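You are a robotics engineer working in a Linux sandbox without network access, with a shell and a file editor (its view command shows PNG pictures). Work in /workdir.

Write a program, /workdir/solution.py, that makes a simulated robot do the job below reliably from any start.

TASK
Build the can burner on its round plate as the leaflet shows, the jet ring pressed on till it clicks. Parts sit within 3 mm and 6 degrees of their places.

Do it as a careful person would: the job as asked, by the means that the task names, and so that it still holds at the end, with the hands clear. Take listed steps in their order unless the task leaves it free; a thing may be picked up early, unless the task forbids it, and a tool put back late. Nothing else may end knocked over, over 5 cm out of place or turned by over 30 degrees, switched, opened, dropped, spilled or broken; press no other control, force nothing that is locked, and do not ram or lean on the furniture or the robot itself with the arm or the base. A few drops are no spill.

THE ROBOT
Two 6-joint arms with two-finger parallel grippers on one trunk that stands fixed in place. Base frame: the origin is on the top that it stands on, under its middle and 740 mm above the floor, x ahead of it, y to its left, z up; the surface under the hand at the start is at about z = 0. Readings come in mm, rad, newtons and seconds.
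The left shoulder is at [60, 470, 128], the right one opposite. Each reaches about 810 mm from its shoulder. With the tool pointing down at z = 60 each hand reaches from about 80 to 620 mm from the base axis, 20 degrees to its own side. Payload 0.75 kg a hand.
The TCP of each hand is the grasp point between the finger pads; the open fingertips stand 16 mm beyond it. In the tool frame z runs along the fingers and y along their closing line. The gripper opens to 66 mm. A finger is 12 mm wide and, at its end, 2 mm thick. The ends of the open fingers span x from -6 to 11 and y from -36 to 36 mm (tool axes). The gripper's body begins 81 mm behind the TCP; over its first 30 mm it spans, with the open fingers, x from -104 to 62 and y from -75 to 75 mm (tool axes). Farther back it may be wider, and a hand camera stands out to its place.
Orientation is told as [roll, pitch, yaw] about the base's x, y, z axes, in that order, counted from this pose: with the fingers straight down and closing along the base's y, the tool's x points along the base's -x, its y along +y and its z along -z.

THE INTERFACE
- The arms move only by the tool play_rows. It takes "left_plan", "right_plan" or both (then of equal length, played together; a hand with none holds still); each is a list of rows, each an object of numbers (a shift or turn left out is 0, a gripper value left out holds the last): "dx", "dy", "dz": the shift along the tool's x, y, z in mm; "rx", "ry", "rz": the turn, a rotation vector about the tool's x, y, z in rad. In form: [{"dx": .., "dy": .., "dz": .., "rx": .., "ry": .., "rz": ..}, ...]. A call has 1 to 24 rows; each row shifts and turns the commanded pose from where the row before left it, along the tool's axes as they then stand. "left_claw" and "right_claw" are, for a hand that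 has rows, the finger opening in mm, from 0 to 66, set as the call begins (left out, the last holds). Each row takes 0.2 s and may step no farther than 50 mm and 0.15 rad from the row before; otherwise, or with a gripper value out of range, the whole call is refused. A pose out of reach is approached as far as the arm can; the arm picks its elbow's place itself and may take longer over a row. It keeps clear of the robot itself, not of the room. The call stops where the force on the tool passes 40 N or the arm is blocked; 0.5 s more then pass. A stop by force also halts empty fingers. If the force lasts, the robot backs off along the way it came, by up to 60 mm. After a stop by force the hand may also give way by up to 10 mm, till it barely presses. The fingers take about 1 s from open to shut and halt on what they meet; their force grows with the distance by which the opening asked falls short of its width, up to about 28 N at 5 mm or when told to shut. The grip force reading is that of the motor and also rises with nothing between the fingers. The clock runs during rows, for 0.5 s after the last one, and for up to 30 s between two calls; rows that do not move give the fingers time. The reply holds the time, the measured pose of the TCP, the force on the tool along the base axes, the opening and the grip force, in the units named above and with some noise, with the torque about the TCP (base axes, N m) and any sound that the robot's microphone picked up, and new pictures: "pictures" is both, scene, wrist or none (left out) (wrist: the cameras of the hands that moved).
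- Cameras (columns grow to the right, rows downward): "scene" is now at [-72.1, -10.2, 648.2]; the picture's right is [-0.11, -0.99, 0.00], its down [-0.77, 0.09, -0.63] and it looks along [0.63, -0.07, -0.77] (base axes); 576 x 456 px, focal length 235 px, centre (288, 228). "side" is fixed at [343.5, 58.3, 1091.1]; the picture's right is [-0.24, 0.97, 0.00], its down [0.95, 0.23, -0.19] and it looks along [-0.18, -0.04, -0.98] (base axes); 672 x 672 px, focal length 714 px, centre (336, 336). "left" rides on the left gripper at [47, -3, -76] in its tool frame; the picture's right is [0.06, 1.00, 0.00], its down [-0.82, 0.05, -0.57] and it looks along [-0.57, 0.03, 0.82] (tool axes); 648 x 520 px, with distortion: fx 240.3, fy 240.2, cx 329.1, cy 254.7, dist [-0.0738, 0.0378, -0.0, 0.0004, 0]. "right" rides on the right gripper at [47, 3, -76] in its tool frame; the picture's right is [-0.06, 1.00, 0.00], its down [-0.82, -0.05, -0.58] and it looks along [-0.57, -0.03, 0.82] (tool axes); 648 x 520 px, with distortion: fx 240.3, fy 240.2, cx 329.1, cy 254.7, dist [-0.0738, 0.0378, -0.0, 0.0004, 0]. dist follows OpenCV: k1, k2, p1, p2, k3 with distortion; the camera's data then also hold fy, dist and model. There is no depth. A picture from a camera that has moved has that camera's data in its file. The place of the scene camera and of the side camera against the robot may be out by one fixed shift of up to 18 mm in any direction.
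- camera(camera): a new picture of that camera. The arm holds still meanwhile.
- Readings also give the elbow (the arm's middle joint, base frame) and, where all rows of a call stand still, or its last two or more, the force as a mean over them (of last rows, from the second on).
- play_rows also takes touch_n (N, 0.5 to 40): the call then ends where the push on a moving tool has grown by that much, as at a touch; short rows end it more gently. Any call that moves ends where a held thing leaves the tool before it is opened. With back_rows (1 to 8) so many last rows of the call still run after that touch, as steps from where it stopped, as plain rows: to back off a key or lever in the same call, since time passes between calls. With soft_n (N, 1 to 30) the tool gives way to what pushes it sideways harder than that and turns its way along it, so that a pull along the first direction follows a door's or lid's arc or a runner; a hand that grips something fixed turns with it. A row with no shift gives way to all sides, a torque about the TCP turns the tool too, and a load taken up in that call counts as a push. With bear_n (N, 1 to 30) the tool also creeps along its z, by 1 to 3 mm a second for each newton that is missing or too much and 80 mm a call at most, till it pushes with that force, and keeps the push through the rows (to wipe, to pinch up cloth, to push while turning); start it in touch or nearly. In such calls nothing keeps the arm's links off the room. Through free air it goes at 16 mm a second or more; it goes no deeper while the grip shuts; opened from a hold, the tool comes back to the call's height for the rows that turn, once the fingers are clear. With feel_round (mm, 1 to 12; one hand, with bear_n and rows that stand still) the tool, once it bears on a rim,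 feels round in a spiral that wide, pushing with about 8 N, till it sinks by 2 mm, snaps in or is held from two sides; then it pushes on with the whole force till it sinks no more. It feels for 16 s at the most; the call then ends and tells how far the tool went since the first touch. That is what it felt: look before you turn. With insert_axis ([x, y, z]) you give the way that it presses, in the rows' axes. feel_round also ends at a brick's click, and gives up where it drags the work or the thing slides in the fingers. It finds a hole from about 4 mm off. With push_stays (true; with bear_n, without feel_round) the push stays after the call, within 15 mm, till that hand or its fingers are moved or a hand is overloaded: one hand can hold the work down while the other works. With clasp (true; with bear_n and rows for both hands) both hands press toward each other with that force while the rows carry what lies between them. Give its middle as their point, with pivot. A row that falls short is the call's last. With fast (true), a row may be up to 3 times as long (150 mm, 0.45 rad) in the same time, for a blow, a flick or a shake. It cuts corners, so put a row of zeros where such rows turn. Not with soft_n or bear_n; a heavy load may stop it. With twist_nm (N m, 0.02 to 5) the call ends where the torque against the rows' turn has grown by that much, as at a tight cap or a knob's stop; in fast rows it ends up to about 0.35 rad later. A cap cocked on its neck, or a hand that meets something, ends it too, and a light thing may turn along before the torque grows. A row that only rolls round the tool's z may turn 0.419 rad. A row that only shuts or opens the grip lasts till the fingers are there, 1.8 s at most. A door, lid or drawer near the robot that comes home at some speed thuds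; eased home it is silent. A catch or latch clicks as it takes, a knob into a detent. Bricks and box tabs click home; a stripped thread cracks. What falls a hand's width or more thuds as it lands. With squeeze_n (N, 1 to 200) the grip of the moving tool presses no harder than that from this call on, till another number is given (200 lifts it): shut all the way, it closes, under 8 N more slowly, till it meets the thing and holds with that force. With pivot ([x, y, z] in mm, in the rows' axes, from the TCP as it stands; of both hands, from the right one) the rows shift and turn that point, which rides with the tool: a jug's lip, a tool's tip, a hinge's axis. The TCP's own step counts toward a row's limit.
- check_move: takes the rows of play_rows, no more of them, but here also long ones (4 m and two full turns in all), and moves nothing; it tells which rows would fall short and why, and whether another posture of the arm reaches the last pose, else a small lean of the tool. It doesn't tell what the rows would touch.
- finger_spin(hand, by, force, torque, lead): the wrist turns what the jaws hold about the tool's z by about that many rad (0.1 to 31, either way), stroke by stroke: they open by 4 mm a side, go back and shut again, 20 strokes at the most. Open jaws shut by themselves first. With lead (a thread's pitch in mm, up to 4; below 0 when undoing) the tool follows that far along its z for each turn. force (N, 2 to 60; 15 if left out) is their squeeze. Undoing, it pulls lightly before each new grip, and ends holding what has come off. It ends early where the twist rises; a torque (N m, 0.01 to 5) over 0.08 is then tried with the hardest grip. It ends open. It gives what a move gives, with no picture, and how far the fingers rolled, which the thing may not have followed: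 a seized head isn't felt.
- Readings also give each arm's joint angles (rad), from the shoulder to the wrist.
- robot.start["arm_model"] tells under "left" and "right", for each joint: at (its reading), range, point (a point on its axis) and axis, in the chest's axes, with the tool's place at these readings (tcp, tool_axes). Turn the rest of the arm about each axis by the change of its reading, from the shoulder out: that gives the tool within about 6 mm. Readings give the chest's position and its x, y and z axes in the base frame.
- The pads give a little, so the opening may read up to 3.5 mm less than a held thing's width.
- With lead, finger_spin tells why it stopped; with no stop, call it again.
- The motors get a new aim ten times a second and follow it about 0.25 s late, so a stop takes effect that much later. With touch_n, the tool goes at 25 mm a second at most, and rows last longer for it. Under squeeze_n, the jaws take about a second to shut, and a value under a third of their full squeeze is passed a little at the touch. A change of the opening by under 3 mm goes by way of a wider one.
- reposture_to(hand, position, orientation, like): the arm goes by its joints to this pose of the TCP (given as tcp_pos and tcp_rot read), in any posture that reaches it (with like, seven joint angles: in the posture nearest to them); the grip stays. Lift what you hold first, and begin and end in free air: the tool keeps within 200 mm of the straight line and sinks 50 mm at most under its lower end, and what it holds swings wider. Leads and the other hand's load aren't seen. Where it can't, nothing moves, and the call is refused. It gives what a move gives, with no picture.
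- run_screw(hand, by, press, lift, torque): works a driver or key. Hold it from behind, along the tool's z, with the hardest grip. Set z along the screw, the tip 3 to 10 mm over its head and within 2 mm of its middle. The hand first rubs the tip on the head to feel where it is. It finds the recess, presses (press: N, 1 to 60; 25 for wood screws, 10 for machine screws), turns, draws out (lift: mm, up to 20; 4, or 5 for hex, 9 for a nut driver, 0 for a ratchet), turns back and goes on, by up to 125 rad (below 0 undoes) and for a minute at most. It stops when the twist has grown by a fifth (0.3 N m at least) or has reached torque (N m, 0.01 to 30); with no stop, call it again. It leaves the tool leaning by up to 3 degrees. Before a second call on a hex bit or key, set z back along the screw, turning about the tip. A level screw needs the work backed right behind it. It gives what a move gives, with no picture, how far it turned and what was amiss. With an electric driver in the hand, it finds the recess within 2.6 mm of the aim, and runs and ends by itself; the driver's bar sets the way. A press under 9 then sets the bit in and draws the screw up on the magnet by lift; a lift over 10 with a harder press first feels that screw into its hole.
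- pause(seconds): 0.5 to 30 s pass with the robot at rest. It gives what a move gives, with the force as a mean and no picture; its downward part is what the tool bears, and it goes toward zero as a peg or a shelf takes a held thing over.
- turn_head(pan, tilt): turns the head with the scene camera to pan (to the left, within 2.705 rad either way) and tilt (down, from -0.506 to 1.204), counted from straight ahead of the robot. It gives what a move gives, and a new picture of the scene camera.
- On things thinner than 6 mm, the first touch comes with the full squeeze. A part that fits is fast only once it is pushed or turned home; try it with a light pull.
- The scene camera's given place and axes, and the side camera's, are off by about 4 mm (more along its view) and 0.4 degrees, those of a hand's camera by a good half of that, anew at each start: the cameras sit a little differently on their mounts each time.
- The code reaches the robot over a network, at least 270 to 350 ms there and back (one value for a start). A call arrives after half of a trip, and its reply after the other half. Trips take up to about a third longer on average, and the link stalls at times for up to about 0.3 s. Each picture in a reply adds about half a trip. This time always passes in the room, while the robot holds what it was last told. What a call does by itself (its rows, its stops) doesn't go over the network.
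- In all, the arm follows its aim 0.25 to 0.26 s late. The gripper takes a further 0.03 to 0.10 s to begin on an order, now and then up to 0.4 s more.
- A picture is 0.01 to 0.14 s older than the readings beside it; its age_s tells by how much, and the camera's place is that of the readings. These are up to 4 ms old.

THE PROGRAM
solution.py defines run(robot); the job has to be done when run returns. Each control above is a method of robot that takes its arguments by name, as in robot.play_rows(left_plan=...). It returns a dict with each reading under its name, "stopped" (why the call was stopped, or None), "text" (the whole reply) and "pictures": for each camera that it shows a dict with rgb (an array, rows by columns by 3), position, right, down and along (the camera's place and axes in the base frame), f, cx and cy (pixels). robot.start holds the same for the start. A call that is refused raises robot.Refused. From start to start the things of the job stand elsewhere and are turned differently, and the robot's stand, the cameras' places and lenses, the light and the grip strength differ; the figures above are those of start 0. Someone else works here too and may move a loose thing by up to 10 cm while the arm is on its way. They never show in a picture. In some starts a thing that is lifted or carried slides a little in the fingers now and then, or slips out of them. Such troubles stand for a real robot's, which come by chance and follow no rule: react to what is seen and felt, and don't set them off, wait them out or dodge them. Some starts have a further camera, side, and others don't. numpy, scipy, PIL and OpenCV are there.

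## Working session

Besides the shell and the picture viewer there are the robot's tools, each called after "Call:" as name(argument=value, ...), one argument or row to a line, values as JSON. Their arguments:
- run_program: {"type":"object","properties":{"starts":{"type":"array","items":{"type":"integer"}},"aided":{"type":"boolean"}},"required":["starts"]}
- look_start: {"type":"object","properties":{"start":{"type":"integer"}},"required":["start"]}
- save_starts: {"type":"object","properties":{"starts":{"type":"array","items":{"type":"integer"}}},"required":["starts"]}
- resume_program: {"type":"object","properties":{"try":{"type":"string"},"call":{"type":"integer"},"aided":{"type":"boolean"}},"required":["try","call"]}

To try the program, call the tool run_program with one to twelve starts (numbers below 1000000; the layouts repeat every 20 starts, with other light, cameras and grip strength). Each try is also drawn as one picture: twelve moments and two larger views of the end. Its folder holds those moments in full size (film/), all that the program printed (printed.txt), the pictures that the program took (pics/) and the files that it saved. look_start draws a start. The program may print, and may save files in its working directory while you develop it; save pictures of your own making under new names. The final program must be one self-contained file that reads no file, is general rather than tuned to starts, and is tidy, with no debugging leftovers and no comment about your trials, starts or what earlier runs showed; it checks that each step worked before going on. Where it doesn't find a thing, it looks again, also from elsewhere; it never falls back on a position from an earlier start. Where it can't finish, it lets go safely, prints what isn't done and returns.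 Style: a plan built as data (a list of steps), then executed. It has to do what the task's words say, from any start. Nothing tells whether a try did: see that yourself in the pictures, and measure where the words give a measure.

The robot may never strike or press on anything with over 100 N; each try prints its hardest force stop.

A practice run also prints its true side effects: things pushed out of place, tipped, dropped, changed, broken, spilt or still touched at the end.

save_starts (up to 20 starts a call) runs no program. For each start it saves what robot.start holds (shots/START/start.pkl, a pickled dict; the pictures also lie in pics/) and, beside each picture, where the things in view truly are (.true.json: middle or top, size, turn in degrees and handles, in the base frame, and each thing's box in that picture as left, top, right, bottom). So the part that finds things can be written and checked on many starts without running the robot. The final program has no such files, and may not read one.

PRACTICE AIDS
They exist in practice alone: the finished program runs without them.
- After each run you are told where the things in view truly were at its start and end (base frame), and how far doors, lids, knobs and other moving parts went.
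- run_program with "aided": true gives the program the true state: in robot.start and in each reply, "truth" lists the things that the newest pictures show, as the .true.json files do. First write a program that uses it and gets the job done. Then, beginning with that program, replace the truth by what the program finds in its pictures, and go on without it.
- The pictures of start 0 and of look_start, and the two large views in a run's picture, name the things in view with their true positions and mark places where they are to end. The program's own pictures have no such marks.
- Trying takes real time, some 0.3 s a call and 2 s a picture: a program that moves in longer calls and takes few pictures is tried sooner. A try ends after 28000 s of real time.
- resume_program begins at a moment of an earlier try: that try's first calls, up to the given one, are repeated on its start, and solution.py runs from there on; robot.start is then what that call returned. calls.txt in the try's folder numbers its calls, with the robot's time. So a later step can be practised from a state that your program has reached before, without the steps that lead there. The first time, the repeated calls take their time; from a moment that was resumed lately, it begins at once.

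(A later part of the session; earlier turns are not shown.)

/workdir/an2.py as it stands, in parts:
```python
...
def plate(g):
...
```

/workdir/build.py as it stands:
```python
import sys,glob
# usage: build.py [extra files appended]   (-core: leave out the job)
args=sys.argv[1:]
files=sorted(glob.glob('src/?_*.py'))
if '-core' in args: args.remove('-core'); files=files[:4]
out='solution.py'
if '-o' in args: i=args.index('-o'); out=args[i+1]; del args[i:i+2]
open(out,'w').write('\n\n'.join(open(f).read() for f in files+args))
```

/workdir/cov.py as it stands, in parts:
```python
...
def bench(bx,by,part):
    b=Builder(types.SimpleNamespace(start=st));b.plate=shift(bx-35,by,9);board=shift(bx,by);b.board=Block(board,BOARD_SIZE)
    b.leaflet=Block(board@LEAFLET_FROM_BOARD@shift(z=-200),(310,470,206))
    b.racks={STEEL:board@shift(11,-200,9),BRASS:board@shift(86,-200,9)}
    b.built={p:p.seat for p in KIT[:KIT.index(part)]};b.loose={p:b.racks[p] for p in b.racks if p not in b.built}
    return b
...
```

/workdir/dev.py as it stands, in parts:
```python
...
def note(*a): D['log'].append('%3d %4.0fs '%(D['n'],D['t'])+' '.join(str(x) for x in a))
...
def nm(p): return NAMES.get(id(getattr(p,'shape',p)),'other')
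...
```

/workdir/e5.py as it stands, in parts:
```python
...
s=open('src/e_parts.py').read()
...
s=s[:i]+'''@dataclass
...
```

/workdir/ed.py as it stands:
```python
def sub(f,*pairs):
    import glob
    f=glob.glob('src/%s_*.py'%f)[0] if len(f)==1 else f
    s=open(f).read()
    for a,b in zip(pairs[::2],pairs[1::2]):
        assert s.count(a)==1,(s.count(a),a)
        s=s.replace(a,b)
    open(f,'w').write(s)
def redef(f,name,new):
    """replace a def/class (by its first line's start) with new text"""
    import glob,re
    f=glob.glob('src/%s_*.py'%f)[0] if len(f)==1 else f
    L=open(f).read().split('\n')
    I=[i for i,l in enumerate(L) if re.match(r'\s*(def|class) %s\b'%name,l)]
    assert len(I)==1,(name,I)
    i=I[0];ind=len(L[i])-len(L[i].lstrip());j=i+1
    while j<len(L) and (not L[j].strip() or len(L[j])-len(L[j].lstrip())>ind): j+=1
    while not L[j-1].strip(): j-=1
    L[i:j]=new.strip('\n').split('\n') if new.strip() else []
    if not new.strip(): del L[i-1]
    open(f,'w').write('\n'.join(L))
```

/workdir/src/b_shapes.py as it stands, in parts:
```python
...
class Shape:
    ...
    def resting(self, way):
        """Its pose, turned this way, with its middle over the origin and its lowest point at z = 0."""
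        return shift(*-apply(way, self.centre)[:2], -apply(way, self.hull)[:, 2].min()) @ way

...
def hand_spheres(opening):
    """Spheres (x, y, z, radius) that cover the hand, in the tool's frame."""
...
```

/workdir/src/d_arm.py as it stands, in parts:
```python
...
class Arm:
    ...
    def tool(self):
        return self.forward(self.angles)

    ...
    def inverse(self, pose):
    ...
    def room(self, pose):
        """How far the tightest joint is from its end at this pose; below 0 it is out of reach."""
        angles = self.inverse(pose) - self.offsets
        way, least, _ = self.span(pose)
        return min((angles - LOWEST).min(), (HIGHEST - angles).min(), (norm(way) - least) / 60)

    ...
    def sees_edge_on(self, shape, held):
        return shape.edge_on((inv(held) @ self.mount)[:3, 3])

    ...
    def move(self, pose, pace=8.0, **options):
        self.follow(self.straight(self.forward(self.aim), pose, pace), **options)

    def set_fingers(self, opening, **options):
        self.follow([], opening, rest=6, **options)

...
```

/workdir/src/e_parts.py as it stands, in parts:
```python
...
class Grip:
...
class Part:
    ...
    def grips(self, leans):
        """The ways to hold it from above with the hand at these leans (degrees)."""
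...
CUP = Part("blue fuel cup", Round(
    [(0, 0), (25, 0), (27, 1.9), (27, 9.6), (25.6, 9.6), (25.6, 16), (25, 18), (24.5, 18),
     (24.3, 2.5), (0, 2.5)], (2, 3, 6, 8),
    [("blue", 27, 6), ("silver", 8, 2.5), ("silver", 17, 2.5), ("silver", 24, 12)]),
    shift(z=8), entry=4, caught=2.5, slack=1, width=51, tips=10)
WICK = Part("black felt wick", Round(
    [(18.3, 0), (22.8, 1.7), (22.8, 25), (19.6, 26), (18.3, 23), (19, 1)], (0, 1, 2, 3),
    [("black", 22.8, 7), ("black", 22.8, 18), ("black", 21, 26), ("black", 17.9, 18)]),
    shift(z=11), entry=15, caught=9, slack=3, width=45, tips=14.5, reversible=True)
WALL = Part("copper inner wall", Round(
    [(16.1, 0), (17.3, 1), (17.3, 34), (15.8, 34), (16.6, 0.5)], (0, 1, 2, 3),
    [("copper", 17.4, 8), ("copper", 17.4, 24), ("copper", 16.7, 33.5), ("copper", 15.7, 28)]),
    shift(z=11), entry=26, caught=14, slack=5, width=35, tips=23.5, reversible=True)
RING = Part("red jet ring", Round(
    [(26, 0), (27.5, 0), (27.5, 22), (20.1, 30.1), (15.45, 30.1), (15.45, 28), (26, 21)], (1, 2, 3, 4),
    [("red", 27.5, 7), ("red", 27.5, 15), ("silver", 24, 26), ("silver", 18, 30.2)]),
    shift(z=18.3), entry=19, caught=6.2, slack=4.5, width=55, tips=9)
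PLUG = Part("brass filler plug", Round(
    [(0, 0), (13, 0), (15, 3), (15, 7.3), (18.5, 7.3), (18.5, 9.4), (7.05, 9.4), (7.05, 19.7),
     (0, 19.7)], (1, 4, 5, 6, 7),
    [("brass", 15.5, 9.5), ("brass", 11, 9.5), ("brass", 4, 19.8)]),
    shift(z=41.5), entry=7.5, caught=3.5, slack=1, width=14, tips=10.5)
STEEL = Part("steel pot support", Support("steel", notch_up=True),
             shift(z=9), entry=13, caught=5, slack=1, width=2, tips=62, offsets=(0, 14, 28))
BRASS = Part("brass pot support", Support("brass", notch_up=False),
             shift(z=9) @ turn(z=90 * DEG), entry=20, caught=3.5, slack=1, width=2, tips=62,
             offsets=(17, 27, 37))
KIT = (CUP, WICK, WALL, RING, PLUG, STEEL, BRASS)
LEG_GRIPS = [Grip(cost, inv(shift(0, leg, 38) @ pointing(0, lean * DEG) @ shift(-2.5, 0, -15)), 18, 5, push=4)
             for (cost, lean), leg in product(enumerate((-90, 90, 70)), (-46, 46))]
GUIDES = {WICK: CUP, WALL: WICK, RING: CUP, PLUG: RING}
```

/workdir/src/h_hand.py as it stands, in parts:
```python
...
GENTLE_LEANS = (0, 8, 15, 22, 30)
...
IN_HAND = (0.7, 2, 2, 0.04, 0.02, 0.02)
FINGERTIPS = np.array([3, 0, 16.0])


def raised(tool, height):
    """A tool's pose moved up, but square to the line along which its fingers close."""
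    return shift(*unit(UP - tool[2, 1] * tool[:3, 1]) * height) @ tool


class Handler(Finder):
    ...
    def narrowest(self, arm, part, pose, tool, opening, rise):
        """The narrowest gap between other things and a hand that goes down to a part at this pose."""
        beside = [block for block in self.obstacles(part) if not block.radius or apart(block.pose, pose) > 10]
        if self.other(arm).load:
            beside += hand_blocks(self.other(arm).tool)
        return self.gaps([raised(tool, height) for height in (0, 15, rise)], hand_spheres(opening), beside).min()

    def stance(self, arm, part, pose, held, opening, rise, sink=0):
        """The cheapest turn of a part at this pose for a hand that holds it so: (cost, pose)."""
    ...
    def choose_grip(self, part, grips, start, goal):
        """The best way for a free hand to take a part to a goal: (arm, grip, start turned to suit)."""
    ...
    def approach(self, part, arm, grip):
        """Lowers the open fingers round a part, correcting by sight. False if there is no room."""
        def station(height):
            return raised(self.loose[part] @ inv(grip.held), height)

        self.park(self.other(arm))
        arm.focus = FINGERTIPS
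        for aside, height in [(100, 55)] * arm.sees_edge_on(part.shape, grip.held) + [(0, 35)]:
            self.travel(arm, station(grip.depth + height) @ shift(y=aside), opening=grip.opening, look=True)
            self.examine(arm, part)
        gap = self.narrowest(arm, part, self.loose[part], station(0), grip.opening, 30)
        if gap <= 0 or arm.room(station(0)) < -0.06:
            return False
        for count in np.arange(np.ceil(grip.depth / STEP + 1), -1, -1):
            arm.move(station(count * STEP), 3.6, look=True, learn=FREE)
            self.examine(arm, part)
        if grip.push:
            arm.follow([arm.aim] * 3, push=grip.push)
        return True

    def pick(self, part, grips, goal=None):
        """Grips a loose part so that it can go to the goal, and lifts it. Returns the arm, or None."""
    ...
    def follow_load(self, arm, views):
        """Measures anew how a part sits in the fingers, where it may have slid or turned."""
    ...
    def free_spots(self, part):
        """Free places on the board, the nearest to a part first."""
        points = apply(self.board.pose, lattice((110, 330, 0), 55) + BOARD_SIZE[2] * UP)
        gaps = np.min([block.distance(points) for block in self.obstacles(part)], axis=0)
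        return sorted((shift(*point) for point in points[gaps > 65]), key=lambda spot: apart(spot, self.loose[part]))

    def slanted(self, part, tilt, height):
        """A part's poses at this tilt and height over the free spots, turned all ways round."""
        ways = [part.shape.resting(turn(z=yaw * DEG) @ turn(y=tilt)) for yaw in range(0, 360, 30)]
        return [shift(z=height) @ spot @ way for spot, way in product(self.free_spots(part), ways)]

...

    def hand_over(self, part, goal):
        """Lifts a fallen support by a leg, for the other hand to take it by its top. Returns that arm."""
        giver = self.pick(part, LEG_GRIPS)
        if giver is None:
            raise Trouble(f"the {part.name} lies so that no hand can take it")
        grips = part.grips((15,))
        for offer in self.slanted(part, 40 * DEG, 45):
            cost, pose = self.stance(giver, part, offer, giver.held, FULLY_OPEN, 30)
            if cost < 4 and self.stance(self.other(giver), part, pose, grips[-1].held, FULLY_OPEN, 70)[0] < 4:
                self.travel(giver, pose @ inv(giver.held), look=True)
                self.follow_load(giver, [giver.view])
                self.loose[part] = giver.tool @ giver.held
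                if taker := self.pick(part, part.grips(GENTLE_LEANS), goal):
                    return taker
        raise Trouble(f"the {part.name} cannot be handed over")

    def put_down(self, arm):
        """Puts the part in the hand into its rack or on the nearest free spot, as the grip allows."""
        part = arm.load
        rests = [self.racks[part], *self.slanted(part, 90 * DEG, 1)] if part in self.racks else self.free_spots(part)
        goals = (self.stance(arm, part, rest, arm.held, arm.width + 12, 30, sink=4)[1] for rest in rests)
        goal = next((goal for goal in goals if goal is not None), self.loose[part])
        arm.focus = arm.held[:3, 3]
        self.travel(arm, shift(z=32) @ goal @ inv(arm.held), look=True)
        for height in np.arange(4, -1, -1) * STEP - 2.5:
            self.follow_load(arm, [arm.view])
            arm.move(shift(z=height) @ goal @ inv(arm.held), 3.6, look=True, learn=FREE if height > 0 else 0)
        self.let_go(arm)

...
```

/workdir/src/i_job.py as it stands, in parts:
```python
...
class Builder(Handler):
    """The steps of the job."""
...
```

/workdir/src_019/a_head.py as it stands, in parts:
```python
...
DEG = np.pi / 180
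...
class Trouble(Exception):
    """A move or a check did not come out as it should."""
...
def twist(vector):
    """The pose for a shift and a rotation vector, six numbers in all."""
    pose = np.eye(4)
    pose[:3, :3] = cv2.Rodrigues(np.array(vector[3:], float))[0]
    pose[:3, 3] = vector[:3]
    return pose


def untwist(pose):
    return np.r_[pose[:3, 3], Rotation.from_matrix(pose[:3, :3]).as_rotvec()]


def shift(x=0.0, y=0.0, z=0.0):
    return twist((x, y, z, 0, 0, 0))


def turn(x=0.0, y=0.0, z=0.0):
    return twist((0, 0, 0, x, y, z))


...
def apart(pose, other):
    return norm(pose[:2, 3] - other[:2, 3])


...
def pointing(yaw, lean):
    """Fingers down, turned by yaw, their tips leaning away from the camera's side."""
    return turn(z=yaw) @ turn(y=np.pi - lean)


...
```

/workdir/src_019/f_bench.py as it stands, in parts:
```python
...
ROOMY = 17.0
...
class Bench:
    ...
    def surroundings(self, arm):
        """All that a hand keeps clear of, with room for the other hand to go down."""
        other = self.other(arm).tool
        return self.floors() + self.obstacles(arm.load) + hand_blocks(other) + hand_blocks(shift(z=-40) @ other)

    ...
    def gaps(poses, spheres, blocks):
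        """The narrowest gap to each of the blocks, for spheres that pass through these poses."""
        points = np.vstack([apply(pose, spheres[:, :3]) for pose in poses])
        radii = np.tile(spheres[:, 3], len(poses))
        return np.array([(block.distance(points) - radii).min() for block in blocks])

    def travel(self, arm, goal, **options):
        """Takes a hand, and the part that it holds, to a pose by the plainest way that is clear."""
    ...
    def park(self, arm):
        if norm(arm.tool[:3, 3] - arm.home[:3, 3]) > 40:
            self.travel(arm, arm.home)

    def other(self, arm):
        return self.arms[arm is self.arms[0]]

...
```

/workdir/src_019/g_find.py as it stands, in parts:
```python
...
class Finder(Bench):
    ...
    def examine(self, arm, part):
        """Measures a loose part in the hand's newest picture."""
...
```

View /workdir/v/a.png

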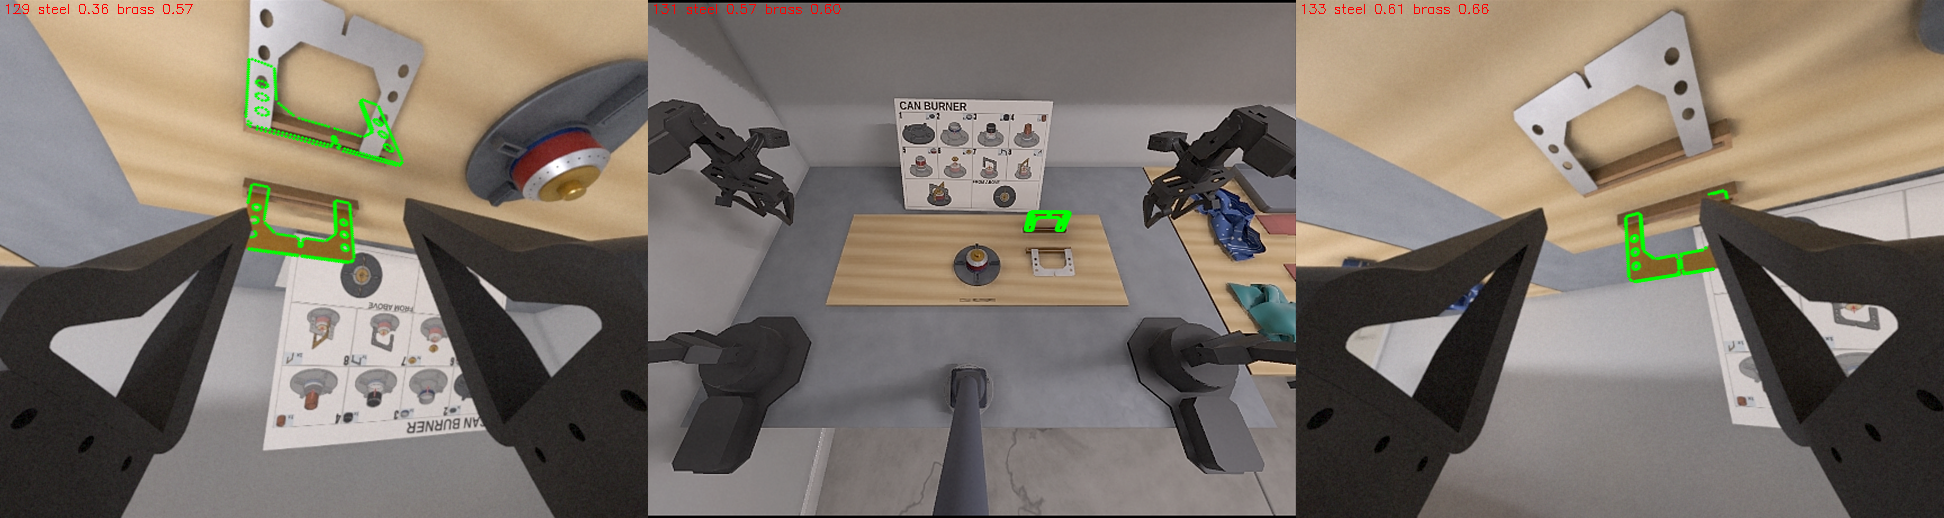

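```bash
cd /workdir && cat > e7.py <<'EOF'
from ed import *
sub('e','''LEG_GRIPS = [Grip(cost, inv(shift(0, leg, 38) @ pointing(0, lean * DEG) @ shift(-2.5, 0, -15)), 18, 5, push=4)
             for (cost, lean), leg in product(enumerate((-90, 90, 70)), (-46, 46))]
''','''LEG_GRIPS = [Grip(0, inv(shift(0, leg, 38) @ pointing(0, lean * DEG) @ shift(-2.5, 0, -15)), 18, 5, push=4)
             for lean, leg in product((-90, 90), (-46, 46))]
''')
sub('f','''        if norm(arm.tool[:3, 3] - arm.home[:3, 3]) > 40:''','''        if not arm.load and norm(arm.tool[:3, 3] - arm.home[:3, 3]) > 40:''')
sub('h','''FINGERTIPS = np.array([3, 0, 16.0])
''','''FINGERTIPS = np.array([3, 0, 16.0])
OFFERS = [shift(270, y, 130) @ turn(z=yaw * DEG) @ turn(y=tilt * DEG)
          for y, yaw, tilt in product((-70, 0, 70), range(0, 360, 15), (-40, -25, 25, 40))]
''')
redef('h','hand_over','''
    def hand_over(self, part, goal):
        """Lifts a fallen support by a leg, for the other hand to take it by its top. Returns that arm."""
        giver = self.pick(part, LEG_GRIPS)
        if giver is None:
            raise Trouble(f"the {part.name} lies so that no hand can take it")
        leg, far = inv(giver.held), inv(part.grips((15,))[-1].held)
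        top = max((turn(z=spin) @ far for spin in part.shape.spins), key=lambda tool: apart(tool, leg))
        offer = max(OFFERS, key=lambda pose: min(giver.room(pose @ leg), self.other(giver).room(pose @ top)))
        self.travel(giver, offer @ leg, look=True)
        self.follow_load(giver, [giver.view])
        self.loose[part] = giver.tool @ giver.held
        if taker := self.pick(part, part.grips(GENTLE_LEANS), goal):
            return taker
        raise Trouble(f"the {part.name} cannot be handed over")
''')
redef('h','slanted','')
sub('h','''        rests = [self.racks[part], *self.slanted(part, 90 * DEG, 1)] if part in self.racks else self.free_spots(part)
''','''        rests = self.free_spots(part)
        if part in self.racks:
            flat = [turn(z=yaw * DEG) @ part.shape.resting(turn(y=90 * DEG)) for yaw in range(0, 360, 30)]
            rests = [self.racks[part], *(spot @ way for spot, way in product(rests, flat))]
''')
EOF
python3 e7.py; python3 build.py; cat > cov2.py <<'EOF'
from cov import *
np.set_printoptions(precision=2,suppress=True,linewidth=200)
def put(a,T): a.motors=a.inverse(T)
for part in (STEEL,BRASS):
  for gi in (0,1):
    for lg in LEG_GRIPS:
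        o=[]
        for bx,by in product((244,344),(-20,80)):
            b=bench(bx,by,part);giver=b.arms[gi];taker=b.other(giver)
            for a in b.arms: put(a,a.home)
            giver.held=lg.held;giver.load=part
            leg, far = inv(giver.held), inv(part.grips((15,))[-1].held)
            top = max((turn(z=spin) @ far for spin in part.shape.spins), key=lambda tool: apart(tool, leg))
            offer = max(OFFERS, key=lambda pose: min(giver.room(pose @ leg), taker.room(pose @ top)))
            put(giver,offer@leg);b.loose[part]=offer
            c=b.choose_grip(part,part.grips(GENTLE_LEANS),offer,b.plate@part.seat)
            if c:
                T=c[2]@inv(c[1].held)
                S=[raised(T,71)@shift(y=y) for y in (100,-100)]
                o.append('%.1f g%.0f %s %s'%(c[1].cost,b.gaps([offer@leg],hand_spheres(18),b.surroundings(giver)).min(),[round(b.gaps([s],hand_spheres(22),b.surroundings(taker)).min()) for s in S],np.array([taker.room(s) for s in S])))
            else: o.append(None)
        print(part.name[:5],giver.side,offer[:3,3],offer[:3,2],'%.2f %.2f'%(giver.room(offer@leg),taker.room(offer@top)),o)
EOF
OMP_NUM_THREADS=1 python3 cov2.py
```

```text
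steel left [270.  70. 130.] [-0.11 -0.41  0.91] 0.82 0.73 ['1.9 g39 [35, 76] [-0.32  0.86]', None, '2.3 g95 [35, 62] [-0.32  0.91]', None]
steel left [270.   0. 130.] [-0.21 -0.37  0.91] 0.89 0.84 ['2.9 g87 [102, 35] [0.76 0.26]', None, '2.9 g94 [102, 35] [0.76 0.26]', None]
steel left [270.   0. 130.] [-0.21 -0.37  0.91] 0.89 0.84 ['2.9 g89 [102, 0] [0.76 0.26]', None, '2.9 g104 [102, 0] [0.76 0.26]', None]
steel left [270.  70. 130.] [-0.11 -0.41  0.91] 0.82 0.73 ['2.3 g63 [0, 62] [-0.32  0.91]', None, '2.3 g98 [0, 62] [-0.32  0.91]', None]
steel right [270.   0. 130.] [-0.21  0.37  0.91] 0.89 0.84 [None, '1.9 g17 [35, 102] [0.26 0.27]', None, '1.9 g65 [35, 102] [0.26 0.27]']
steel right [270. -70. 130.] [-0.11  0.41  0.91] 0.82 0.73 ['2.3 g18 [62, 35] [ 0.91 -0.32]', '1.9 g18 [76, 35] [ 0.86 -0.32]', '2.9 g24 [48, 35] [ 0.83 -0.32]', '1.9 g22 [76, 35] [ 0.86 -0.32]']
steel right [270. -70. 130.] [-0.11  0.41  0.91] 0.82 0.73 ['2.9 g51 [48, 0] [ 0.83 -0.32]', '1.9 g49 [76, 0] [ 0.86 -0.32]', '2.9 g69 [48, 0] [ 0.83 -0.32]', '1.9 g63 [76, 0] [ 0.86 -0.32]']
steel right [270.   0. 130.] [-0.21  0.37  0.91] 0.89 0.84 [None, '2.3 g60 [0, 102] [0.26 0.44]', None, '2.3 g102 [0, 102] [0.26 0.44]']
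brass left [270.  70. 130.] [-0.11 -0.41  0.91] 0.82 0.73 ['2.5 g39 [37, 67] [-0.32  0.87]', '2.8 g39 [35, 49] [-0.32  0.83]', None, None]
brass left [270.   0. 130.] [-0.21 -0.37  0.91] 0.89 0.85 [None, None, None, None]
brass left [270.   0. 130.] [-0.21 -0.37  0.91] 0.89 0.85 [None, None, None, None]
brass left [270.  70. 130.] [-0.11 -0.41  0.91] 0.82 0.73 ['2.3 g63 [0, 63] [-0.32  0.91]', '2.8 g63 [0, 49] [-0.32  0.83]', None, None]
brass right [270.   0. 130.] [-0.21  0.37  0.91] 0.89 0.85 [None, '2.3 g74 [35, 102] [0.26 0.43]', None, '2.9 g81 [37, 102] [0.25 0.48]']
brass right [270. -70. 130.] [-0.11  0.41  0.91] 0.82 0.73 ['2.5 g39 [67, 37] [ 0.87 -0.32]', '1.8 g39 [77, 35] [ 0.86 -0.32]', None, '1.8 g81 [77, 35] [ 0.86 -0.32]']
brass right [270. -70. 130.] [-0.11  0.41  0.91] 0.82 0.73 ['2.3 g63 [63, 0] [ 0.91 -0.32]', '1.8 g63 [77, 0] [ 0.86 -0.32]', None, '1.8 g92 [77, 0] [ 0.86 -0.32]']
brass right [270.   0. 130.] [-0.21  0.37  0.91] 0.89 0.85 [None, '2.8 g73 [0, 102] [0.26 0.69]', None, '3.5 g94 [2, 102] [0.24 0.73]']
```

```bash
cd /workdir && cat > e7.py <<'EOF'
from ed import *
sub('h','''        if self.other(arm).load:
            beside +=''','''        if self.other(arm).load and apart(pose, self.loose[part]) < 1:
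            beside +=''')
sub('h','''        self.park(self.other(arm))
        arm.focus = FINGERTIPS
        for aside, height in [(100, 55)] * arm.sees_edge_on(part.shape, grip.held) + [(0, 35)]:
            self.travel(arm, station(grip.depth + height) @ shift(y=aside), opening=grip.opening, look=True)
            self.examine(arm, part)
''','''        def look_from(tool):
            self.travel(arm, tool, opening=grip.opening, look=True)
            self.examine(arm, part)

        def freedom(tool):
            gaps = self.gaps([tool], hand_spheres(grip.opening), self.surroundings(arm))
            return min(*gaps, 200 * arm.room(tool), ROOMY)

        self.park(self.other(arm))
        arm.focus = FINGERTIPS
        if arm.sees_edge_on(part.shape, grip.held):
            look_from(max((station(grip.depth + 55) @ shift(y=aside) for aside in (100, -100)), key=freedom))
        look_from(station(grip.depth + 35))
''')
EOF
python3 e7.py; python3 build.py; OMP_NUM_THREADS=1 python3 cov2.py
```

```text
steel left [270.  70. 130.] [-0.11 -0.41  0.91] 0.82 0.73 ['1.9 g39 [35, 76] [-0.32  0.86]', '1.9 g39 [35, 76] [-0.32  0.86]', '1.9 g95 [35, 76] [-0.32  0.86]', '1.9 g81 [35, 76] [-0.32  0.86]']
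steel left [270.   0. 130.] [-0.21 -0.37  0.91] 0.89 0.84 ['1.9 g87 [102, 35] [0.87 0.26]', '1.9 g65 [102, 35] [0.87 0.26]', '1.9 g94 [102, 35] [0.87 0.26]', '1.9 g36 [102, 35] [0.87 0.26]']
steel left [270.   0. 130.] [-0.21 -0.37  0.91] 0.89 0.84 ['1.9 g89 [102, 0] [0.87 0.26]', '1.9 g74 [102, 0] [0.87 0.26]', '1.9 g104 [102, 0] [0.87 0.26]', '1.9 g65 [102, 0] [0.87 0.26]']
steel left [270.  70. 130.] [-0.11 -0.41  0.91] 0.82 0.73 ['1.9 g63 [0, 76] [-0.32  0.86]', '1.9 g63 [0, 76] [-0.32  0.86]', '1.9 g98 [0, 76] [-0.32  0.86]', '1.9 g80 [0, 76] [-0.32  0.86]']
steel right [270.   0. 130.] [-0.21  0.37  0.91] 0.89 0.84 ['1.9 g38 [35, 102] [0.26 0.27]', '1.9 g17 [35, 102] [0.26 0.27]', '1.9 g67 [35, 102] [0.26 0.27]', '1.9 g65 [35, 102] [0.26 0.27]']
steel right [270. -70. 130.] [-0.11  0.41  0.91] 0.82 0.73 ['1.9 g18 [76, 35] [ 0.86 -0.32]', '1.9 g18 [76, 35] [ 0.86 -0.32]', '1.9 g24 [76, 35] [ 0.86 -0.32]', '1.9 g22 [76, 35] [ 0.86 -0.32]']
steel right [270. -70. 130.] [-0.11  0.41  0.91] 0.82 0.73 ['1.9 g51 [76, 0] [ 0.86 -0.32]', '1.9 g49 [76, 0] [ 0.86 -0.32]', '1.9 g69 [76, 0] [ 0.86 -0.32]', '1.9 g63 [76, 0] [ 0.86 -0.32]']
steel right [270.   0. 130.] [-0.21  0.37  0.91] 0.89 0.84 ['1.9 g85 [0, 102] [0.26 0.27]', '1.9 g60 [0, 102] [0.26 0.27]', '1.9 g82 [0, 102] [0.26 0.27]', '1.9 g102 [0, 102] [0.26 0.27]']
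brass left [270.  70. 130.] [-0.11 -0.41  0.91] 0.82 0.73 ['1.8 g39 [35, 77] [-0.32  0.86]', '2.3 g39 [35, 63] [-0.32  0.91]', '1.8 g65 [35, 77] [-0.32  0.86]', '2.8 g38 [35, 49] [-0.32  0.83]']
brass left [270.   0. 130.] [-0.21 -0.37  0.91] 0.89 0.85 ['1.8 g64 [102, 35] [0.87 0.26]', '2.5 g26 [102, 37] [0.88 0.26]', '1.8 g60 [102, 35] [0.87 0.26]', '3.5 g8 [102, 36] [0.73 0.24]']
brass left [270.   0. 130.] [-0.21 -0.37  0.91] 0.89 0.85 ['1.8 g62 [102, 0] [0.87 0.26]', '2.3 g52 [102, 0] [0.91 0.26]', '1.8 g65 [102, 0] [0.87 0.26]', '3.5 g42 [102, 2] [0.73 0.24]']
brass left [270.  70. 130.] [-0.11 -0.41  0.91] 0.82 0.73 ['1.8 g63 [0, 77] [-0.32  0.86]', '2.3 g63 [0, 63] [-0.32  0.91]', '1.8 g63 [0, 77] [-0.32  0.86]', '2.8 g42 [0, 49] [-0.32  0.83]']
brass right [270.   0. 130.] [-0.21  0.37  0.91] 0.89 0.85 ['1.8 g64 [35, 102] [0.26 0.27]', '1.8 g74 [35, 102] [0.26 0.27]', '1.8 g28 [35, 102] [0.26 0.27]', '1.8 g81 [35, 102] [0.26 0.27]']
brass right [270. -70. 130.] [-0.11  0.41  0.91] 0.82 0.73 ['1.8 g39 [77, 35] [ 0.86 -0.32]', '1.8 g39 [77, 35] [ 0.86 -0.32]', '1.8 g65 [77, 35] [ 0.86 -0.32]', '1.8 g81 [77, 35] [ 0.86 -0.32]']
brass right [270. -70. 130.] [-0.11  0.41  0.91] 0.82 0.73 ['1.8 g63 [77, 0] [ 0.86 -0.32]', '1.8 g63 [77, 0] [ 0.86 -0.32]', '1.8 g62 [77, 0] [ 0.86 -0.32]', '1.8 g92 [77, 0] [ 0.86 -0.32]']
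brass right [270.   0. 130.] [-0.21  0.37  0.91] 0.89 0.85 ['1.8 g62 [0, 102] [0.26 0.27]', '1.8 g73 [0, 102] [0.26 0.27]', '1.8 g45 [0, 102] [0.26 0.27]', '1.8 g94 [0, 102] [0.26 0.27]']
```

```bash
cd /workdir && sed -i 's/OFFERS = \[shift(270, y, 130)/OFFERS = [shift(270, y, 150)/' src/h_hand.py && cat > dev2.py <<'EOF'
# ---- practice: only the supports, each let fall once on its way
PLAN=[s for s in PLAN if not (set(s.parts)&{CUP,WICK,WALL,RING,PLUG}) and 'over' not in s.text]
_ins=Builder.insert;FELL=[]
def ins(s,arm):
    p=arm.load
    if p not in FELL:
        FELL.append(p);rng=np.random.default_rng(int(abs(s.robot.start['left_tcp_pos'][0])*1000)+len(FELL))
        goal=s.stance(arm,p,s.plate@p.seat,arm.held,11,40)[1]
        a=shift(z=rng.uniform(0,25))@arm.tool;b=shift(z=50)@goal@inv(arm.held);f=rng.uniform(.02,.4)
        s.travel(arm,a@twist(f*untwist(inv(a)@b)))
        note('LET FALL',nm(p),f)
        arm.set_fingers(40);arm.move(shift(z=30)@arm.tool);arm.set_fingers(0)
    return _ins(s,arm)
Builder.insert=ins
TRIES=4
EOF
python3 build.py dev.py dev2.py
```

```text
(no output)
```

Call:
run_program(
  starts=[0,1,2,3,4,5],
)

```text
start 0: the program ran to its end; ended at 824 s after 93 calls; force stops 0; side effects: none; picture: runs/020_start0/film.png
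truly, at the start (base frame, mm): blue fuel cup middle [452.0, -77.0, 18.0], turned 64.0 degrees; black felt wick middle [207.0, 198.0, 22.0], turned -5.0 degrees; copper inner wall middle [271.0, 321.0, 26.0], turned -178.0 degrees; brass filler plug middle [510.0, -305.0, 11.0], turned -63.0 degrees; steel pot support middle [355.0, -220.0, 48.0], turned -90.0 degrees; brass pot support middle [430.0, -220.0, 48.0], turned -90.0 degrees; red jet ring middle [177.0, -158.0, 21.0], turned -20.0 degrees; steel priming plate middle [309.0, -20.0, 20.0], turned -90.0 degrees; can burner board middle [344.0, -20.0, 12.0], turned -90.0 degrees; can burner leaflet middle [617.0, 46.0, 133.0], turned -90.0 degrees
truly, at the end (base frame, mm): blue fuel cup middle [452.0, -77.0, 18.0], turned 64.0 degrees; black felt wick middle [207.0, 198.0, 22.0], turned -5.0 degrees; copper inner wall middle [271.0, 321.0, 26.0], turned -178.0 degrees; brass filler plug middle [510.0, -305.0, 11.0], turned -63.0 degrees; steel pot support middle [362.0, -200.0, 24.0], turned -90.0 degrees; brass pot support middle [430.0, -220.0, 48.0], turned -90.0 degrees; red jet ring middle [177.0, -158.0, 21.0], turned -20.0 degrees; steel priming plate middle [309.0, -20.0, 20.0], turned -90.0 degrees; can burner board middle [344.0, -20.0, 12.0], turned -90.0 degrees; teal pack towel middle [165.0, -762.0, 21.0], its own corners [[262.0, -681.0, 1.0], [236.0, -755.0, 1.0], [125.0, -864.0, 18.0], [182.0, -691.0, 7.0]], 22% lying open; blue bandana middle [470.0, -768.0, 25.0], its own corners [[526.0, -728.0, 38.0], [614.0, -743.0, 8.0], [357.0, -746.0, 91.0], [341.0, -805.0, 0.0]], 21% lying open
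Trouble: the steel pot support slipped out of the fingers.
Trouble: the steel pot support is not to be found.
Trouble: the steel pot support is not to be found.
Trouble: the steel pot support is not to be found.
Not done: slot the steel pot support in; slot the brass pot support in across it; take the hands clear.

start 1: the program ran to its end; ended at 720 s after 82 calls; force stops 0; side effects: none; picture: runs/020_start1/film.png
truly, at the start (base frame, mm): blue fuel cup middle [385.0, -42.0, 18.0], turned 84.0 degrees; black felt wick middle [339.0, 301.0, 22.0], turned -51.0 degrees; copper inner wall middle [213.0, 198.0, 26.0], turned 108.0 degrees; brass filler plug middle [156.0, 10.0, 19.0], turned 16.0 degrees; steel pot support middle [305.0, -170.0, 48.0], turned -90.0 degrees; brass pot support middle [380.0, -170.0, 48.0], turned -90.0 degrees; red jet ring middle [207.0, -233.0, 24.0], turned -112.0 degrees; can burner board middle [294.0, 30.0, 12.0], turned -90.0 degrees; steel priming plate middle [259.0, 30.0, 20.0], turned -90.0 degrees; can burner leaflet middle [566.0, 35.0, 133.0], turned -89.0 degrees
truly, at the end (base frame, mm): blue fuel cup middle [385.0, -42.0, 18.0], turned 83.0 degrees; black felt wick middle [339.0, 301.0, 22.0], turned -51.0 degrees; copper inner wall middle [213.0, 198.0, 26.0], turned 108.0 degrees; brass filler plug middle [156.0, 10.0, 19.0], turned 16.0 degrees; steel pot support middle [318.0, -182.0, 22.0], turned -90.0 degrees; brass pot support middle [380.0, -170.0, 48.0], turned -90.0 degrees; red jet ring middle [207.0, -233.0, 24.0], turned -112.0 degrees; blue bandana middle [420.0, -718.0, 25.0], its own corners [[476.0, -678.0, 38.0], [563.0, -693.0, 8.0], [307.0, -696.0,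 91.0], [291.0, -755.0, 0.0]], 21% lying open; teal pack towel middle [115.0, -712.0, 21.0], its own corners [[211.0, -631.0, 1.0], [186.0, -705.0, 1.0], [75.0, -814.0, 18.0], [132.0, -641.0, 7.0]], 22% lying open; steel priming plate middle [259.0, 30.0, 20.0], turned -90.0 degrees; can burner board middle [294.0, 30.0, 12.0], turned -90.0 degrees
Trouble: the steel pot support slipped out of the fingers.
Trouble: the steel pot support lies so that no hand can take it.
Trouble: the steel pot support is not to be found.
Trouble: the steel pot support is not to be found.
Not done: slot the steel pot support in; slot the brass pot support in across it; take the hands clear.

start 2: the program ran to its end; ended at 1057 s after 118 calls; force stops 0; side effects: none; picture: runs/020_start2/film.png
truly, at the start (base frame, mm): blue fuel cup middle [176.0, -133.0, 14.0], turned -72.0 degrees; black felt wick middle [368.0, 143.0, 22.0], turned -36.0 degrees; copper inner wall middle [150.0, 16.0, 18.0], turned -91.0 degrees; brass filler plug middle [262.0, -319.0, 19.0], turned 153.0 degrees; steel pot support middle [355.0, -220.0, 48.0], turned -90.0 degrees; brass pot support middle [430.0, -220.0, 48.0], turned -90.0 degrees; red jet ring middle [437.0, 12.0, 24.0], turned 66.0 degrees; steel priming plate middle [309.0, -20.0, 20.0], turned -90.0 degrees; can burner board middle [344.0, -20.0, 12.0], turned -90.0 degrees; can burner leaflet middle [619.0, 24.0, 133.0], turned -91.0 degrees
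truly, at the end (base frame, mm): blue fuel cup middle [176.0, -133.0, 14.0], turned -72.0 degrees; black felt wick middle [368.0, 143.0, 22.0], turned -36.0 degrees; copper inner wall middle [150.0, 16.0, 18.0], turned -91.0 degrees; brass filler plug middle [262.0, -319.0, 19.0], turned 153.0 degrees; steel pot support middle [369.0, -184.0, 21.0], turned -84.0 degrees; brass pot support middle [430.0, -220.0, 48.0], turned -90.0 degrees; red jet ring middle [437.0, 12.0, 24.0], turned 66.0 degrees; steel priming plate middle [309.0, -20.0, 20.0], turned -90.0 degrees; can burner board middle [344.0, -20.0, 12.0], turned -90.0 degrees; teal pack towel middle [165.0, -762.0, 21.0], its own corners [[261.0, -681.0, 1.0], [236.0, -755.0, 1.0], [125.0, -864.0, 18.0], [182.0, -691.0, 7.0]], 22% lying open; blue bandana middle [470.0, -768.0, 25.0], its own corners [[526.0, -728.0, 38.0], [613.0, -743.0, 8.0], [357.0, -746.0, 91.0], [341.0, -805.0, 0.0]], 21% lying open
Trouble: the steel pot support slipped out of the fingers.
Trouble: the steel pot support is not to be found.
Trouble: the steel pot support is not to be found.
Trouble: the steel pot support is not to be found.
Not done: slot the steel pot support in; slot the brass pot support in across it; take the hands clear.

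start 3: the program ran to its end; ended at 672 s after 78 calls; force stops 0; side effects: none; picture: runs/020_start3/film.png
truly, at the start (base frame, mm): blue fuel cup middle [150.0, 141.0, 9.0], turned 158.0 degrees; black felt wick middle [370.0, 279.0, 22.0], turned 89.0 degrees; copper inner wall middle [341.0, 348.0, 26.0], turned 104.0 degrees; brass filler plug middle [180.0, -110.0, 14.0], turned 51.0 degrees; steel pot support middle [355.0, -170.0, 48.0], turned -90.0 degrees; brass pot support middle [430.0, -170.0, 48.0], turned -90.0 degrees; red jet ring middle [160.0, 35.0, 15.0], turned -71.0 degrees; steel priming plate middle [309.0, 30.0, 20.0], turned -90.0 degrees; can burner board middle [344.0, 30.0, 12.0], turned -90.0 degrees; can burner leaflet middle [610.0, -46.0, 133.0], turned -89.0 degrees
truly, at the end (base frame, mm): blue fuel cup middle [150.0, 141.0, 9.0], turned 158.0 degrees; black felt wick middle [370.0, 279.0, 22.0], turned 89.0 degrees; copper inner wall middle [341.0, 348.0, 26.0], turned 104.0 degrees; brass filler plug middle [180.0, -110.0, 14.0], turned 51.0 degrees; steel pot support middle [362.0, -174.0, 24.0], turned -90.0 degrees; brass pot support middle [430.0, -170.0, 48.0], turned -90.0 degrees; red jet ring middle [160.0, 35.0, 15.0], turned -71.0 degrees; teal pack towel middle [165.0, -712.0, 21.0], its own corners [[262.0, -631.0, 1.0], [236.0, -705.0, 1.0], [125.0, -814.0, 18.0], [182.0, -641.0, 7.0]], 22% lying open; blue bandana middle [470.0, -718.0, 25.0], its own corners [[526.0, -678.0, 38.0], [614.0, -693.0, 8.0], [357.0, -696.0, 91.0], [341.0, -755.0, 0.0]], 21% lying open; steel priming plate middle [309.0, 30.0, 20.0], turned -90.0 degrees; can burner board middle [344.0, 30.0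, 12.0], turned -90.0 degrees
Trouble: the steel pot support slipped out of the fingers.
Trouble: the steel pot support lies so that no hand can take it.
Trouble: the steel pot support is not to be found.
Trouble: the steel pot support is not to be found.
Not done: slot the steel pot support in; slot the brass pot support in across it; take the hands clear.

start 4: the program ran to its end; ended at 413 s after 126 calls; force stops 0; side effects: none; picture: runs/020_start4/film.png
truly, at the start (base frame, mm): blue fuel cup middle [381.0, 365.0, 18.0], turned -46.0 degrees; black felt wick middle [440.0, 209.0, 22.0], turned -33.0 degrees; copper inner wall middle [292.0, 331.0, 26.0], turned 50.0 degrees; brass filler plug middle [182.0, -33.0, 15.0], turned 15.0 degrees; steel pot support middle [355.0, -120.0, 48.0], turned -90.0 degrees; brass pot support middle [430.0, -120.0, 48.0], turned -90.0 degrees; red jet ring middle [181.0, -186.0, 21.0], turned 102.0 degrees; steel priming plate middle [309.0, 80.0, 20.0], turned -90.0 degrees; can burner board middle [344.0, 80.0, 12.0], turned -90.0 degrees; can burner leaflet middle [604.0, 80.0, 133.0], turned -90.0 degrees
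truly, at the end (base frame, mm): blue fuel cup middle [381.0, 365.0, 18.0], turned -46.0 degrees; black felt wick middle [440.0, 209.0, 22.0], turned -33.0 degrees; copper inner wall middle [292.0, 331.0, 26.0], turned 50.0 degrees; brass filler plug middle [182.0, -33.0, 15.0], turned 14.0 degrees; steel pot support middle [309.0, 80.0, 56.0], turned -90.0 degrees; brass pot support middle [308.0, 80.0, 56.0], turned 0.0 degrees; red jet ring middle [181.0, -186.0, 21.0], turned 102.0 degrees; teal pack towel middle [165.0, -662.0, 21.0], its own corners [[261.0, -581.0, 1.0], [236.0, -655.0, 1.0], [125.0, -764.0, 18.0], [182.0, -591.0, 7.0]], 22% lying open; blue bandana middle [470.0, -668.0, 25.0], its own corners [[526.0, -628.0, 38.0], [613.0, -643.0, 8.0], [357.0, -646.0, 91.0], [341.0, -705.0, 0.0]], 21% lying open; steel priming plate middle [309.0, 80.0, 20.0], turned -90.0 degrees; can burner board middle [344.0, 80.0, 12.0], turned -90.0 degrees
Trouble: the steel pot support slipped out of the fingers.
Trouble: the brass pot support slipped out of the fingers.
The can burner is built.

start 5: the program ran to its end; ended at 460 s after 141 calls; force stops 0; side effects: none; picture: runs/020_start5/film.png
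truly, at the start (base frame, mm): blue fuel cup middle [174.0, 132.0, 14.0], turned -42.0 degrees; black felt wick middle [294.0, 317.0, 22.0], turned -86.0 degrees; copper inner wall middle [217.0, 253.0, 26.0], turned 42.0 degrees; brass filler plug middle [179.0, -23.0, 11.0], turned 22.0 degrees; steel pot support middle [355.0, -220.0, 48.0], turned -90.0 degrees; brass pot support middle [430.0, -220.0, 48.0], turned -90.0 degrees; red jet ring middle [239.0, -154.0, 24.0], turned 57.0 degrees; steel priming plate middle [309.0, -20.0, 20.0], turned -90.0 degrees; can burner board middle [344.0, -20.0, 12.0], turned -90.0 degrees; can burner leaflet middle [607.0, -8.0, 133.0], turned -90.0 degrees
truly, at the end (base frame, mm): blue fuel cup middle [174.0, 132.0, 14.0], turned -42.0 degrees; black felt wick middle [294.0, 317.0, 22.0], turned -86.0 degrees; copper inner wall middle [217.0, 253.0, 26.0], turned 42.0 degrees; brass filler plug middle [179.0, -23.0, 11.0], turned 22.0 degrees; steel pot support middle [309.0, -20.0, 56.0], turned 90.0 degrees; brass pot support middle [309.0, -20.0, 56.0], turned 180.0 degrees; red jet ring middle [239.0, -154.0, 24.0], turned 57.0 degrees; teal pack towel middle [165.0, -762.0, 21.0], its own corners [[261.0, -681.0, 1.0], [236.0, -755.0, 1.0], [125.0, -864.0, 18.0], [182.0, -691.0, 7.0]], 22% lying open; steel priming plate middle [309.0, -20.0, 20.0], turned -90.0 degrees; can burner board middle [344.0, -20.0, 12.0], turned -90.0 degrees; blue bandana middle [470.0, -768.0, 25.0], its own corners [[526.0, -728.0, 38.0], [613.0, -743.0, 8.0], [357.0, -746.0, 91.0], [341.0, -805.0, 0.0]], 21% lying open
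Trouble: the steel pot support slipped out of the fingers.
Trouble: the brass pot support slipped out of the fingers.
The can burner is built.
```

```bash
cd /workdir; for s in 0 1 2 3 4 5; do echo == $s; grep -A40 'LET FALL' runs/020_start$s/log.txt | grep -E 'LET|detect|grip|TROUBLE' | head -9 | cut -c1-150; done
```

```text
== 0
 30  131s LET FALL steel 0.11783115487875226
 33  138s TROUBLE in follow the steel pot support slipped out of the fingers
 34  143s detect steel 0.22 [ 440. -123.    8.] t20 0.21 [ 389. -178.    4.] t92
 36  156s detect steel 0.39 [ 389. -197.   21.] t67 0.27 [460.   7.   7.] t87
 37  180s detect steel 0.28 [ 392. -201.   10.] t67 0.24 [ 500. -392.   -0.] t17
 38  193s detect steel 0.18 [484. -39.   4.] t27
 39  200s detect steel 0.16 [ 464. -234.    7.] t55
 40  212s detect steel 0.21 [ 427. -220.    9.] t1 0.17 [ 360. -231.   10.] t7
 41  225s detect steel 0.23 [ 432. -219.    9.] t1 0.21 [ 424. -219.    9.] t18
== 1
 35  212s LET FALL steel 0.13194885687758814
 38  220s TROUBLE in follow the steel pot support slipped out of the fingers
 39  225s detect steel 0.61 [ 286. -178.   36.] t108 0.15 [238.  16.   5.] t55
 39  225s grip steel None
 39  225s grip steel None
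 40  236s detect steel 0.22 [ 347. -178.    8.] t58 0.21 [ 343. -155.   11.] t91
 42  251s detect steel
 43  272s detect steel 0.15 [ 531. -218.    5.] t1
 44  284s detect steel 0.17 [ 520. -212.    5.] t26 0.14 [ 308. -288.   12.] t25
== 2
 33  153s LET FALL steel 0.13310904656949715
 36  160s TROUBLE in follow the steel pot support slipped out of the fingers
 37  165s detect steel 0.29 [ 604. -228.   -7.] t12 0.16 [292. -38.   5.] t56
 38  180s detect steel
 40  191s detect steel 0.38 [ 383. -184.   17.] t63 0.22 [463. -24.  -0.] t80
 41  213s detect steel 0.34 [ 337. -187.    8.] t96 0.34 [ 336. -187.    7.] t96
 42  226s detect steel 0.28 [ 322. -189.   11.] t89
 43  236s detect steel 0.17 [ 422. -221.    9.] t2 0.13 [ 463. -233.    5.] t56
 44  250s detect steel 0.19 [ 387. -288.    5.] t85 0.12 [ 323. -255.    6.] t24
== 3
 28  121s LET FALL steel 0.10340206289715133
 31  128s TROUBLE in follow the steel pot support slipped out of the fingers
 32  133s detect steel 0.59 [ 323. -170.   39.] t110 0.17 [259.  28.  -0.] t80
 32  133s grip steel None
 32  133s grip steel None
 33  147s detect steel 0.27 [ 318. -173.   12.] t90 0.27 [ 320. -173.   10.] t89
 34  163s detect steel 0.19 [ 429. -166.   10.] t2
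 36  174s detect steel 0.28 [ 330. -173.   23.] t88 0.20 [ 387. -179.   24.] t92
 37  196s detect steel 0.24 [ 620. -287.    4.] t24 0.18 [ 524. -236.    9.] t57
== 4
 28  124s LET FALL steel 0.11491202486391067
 31  131s TROUBLE in follow the steel pot support slipped out of the fingers
 32  136s detect steel 0.58 [ 344. -126.    9.] t6 0.58 [ 344. -125.    9.] t6
 32  136s grip steel ('right', 'tip [ 0.    1.29 63.29] lean 15', 0.0)
 64  232s detect brass 0.43 [ 430. -127.    9.] t1 0.43 [ 430. -127.    9.] t1
 64  232s grip brass ('right', 'tip [  0.  -24.5  64.5] lean 30', 2.8)
 74  270s LET FALL brass 0.28640313852856486
 77  278s TROUBLE in follow the brass pot support slipped out of the fingers
 79  285s detect brass 0.59 [388. -65.  17.] t84 0.59 [388. -65.  17.] t84
== 5
 28  120s LET FALL steel 0.34817502990478194
 31  128s TROUBLE in follow the steel pot support slipped out of the fingers
 32  133s detect steel 0.49 [ 333. -167.   32.] t106
 32  133s grip steel None
 32  133s grip steel ('right', 'tip [ -1. -46.  38.] lean 0', 0)
 42  174s grip steel ('left', 'tip [  0.   -26.71  63.29] lean 15', 1.8666666666666667)
 82  274s detect brass 0.49 [ 431. -218.   10.] t0 0.49 [ 431. -218.   10.] t0
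 82  274s grip brass ('right', 'tip [  0.   -25.71  63.29] lean 15', 1.8)
 92  308s LET FALL brass 0.04925870636150952
```

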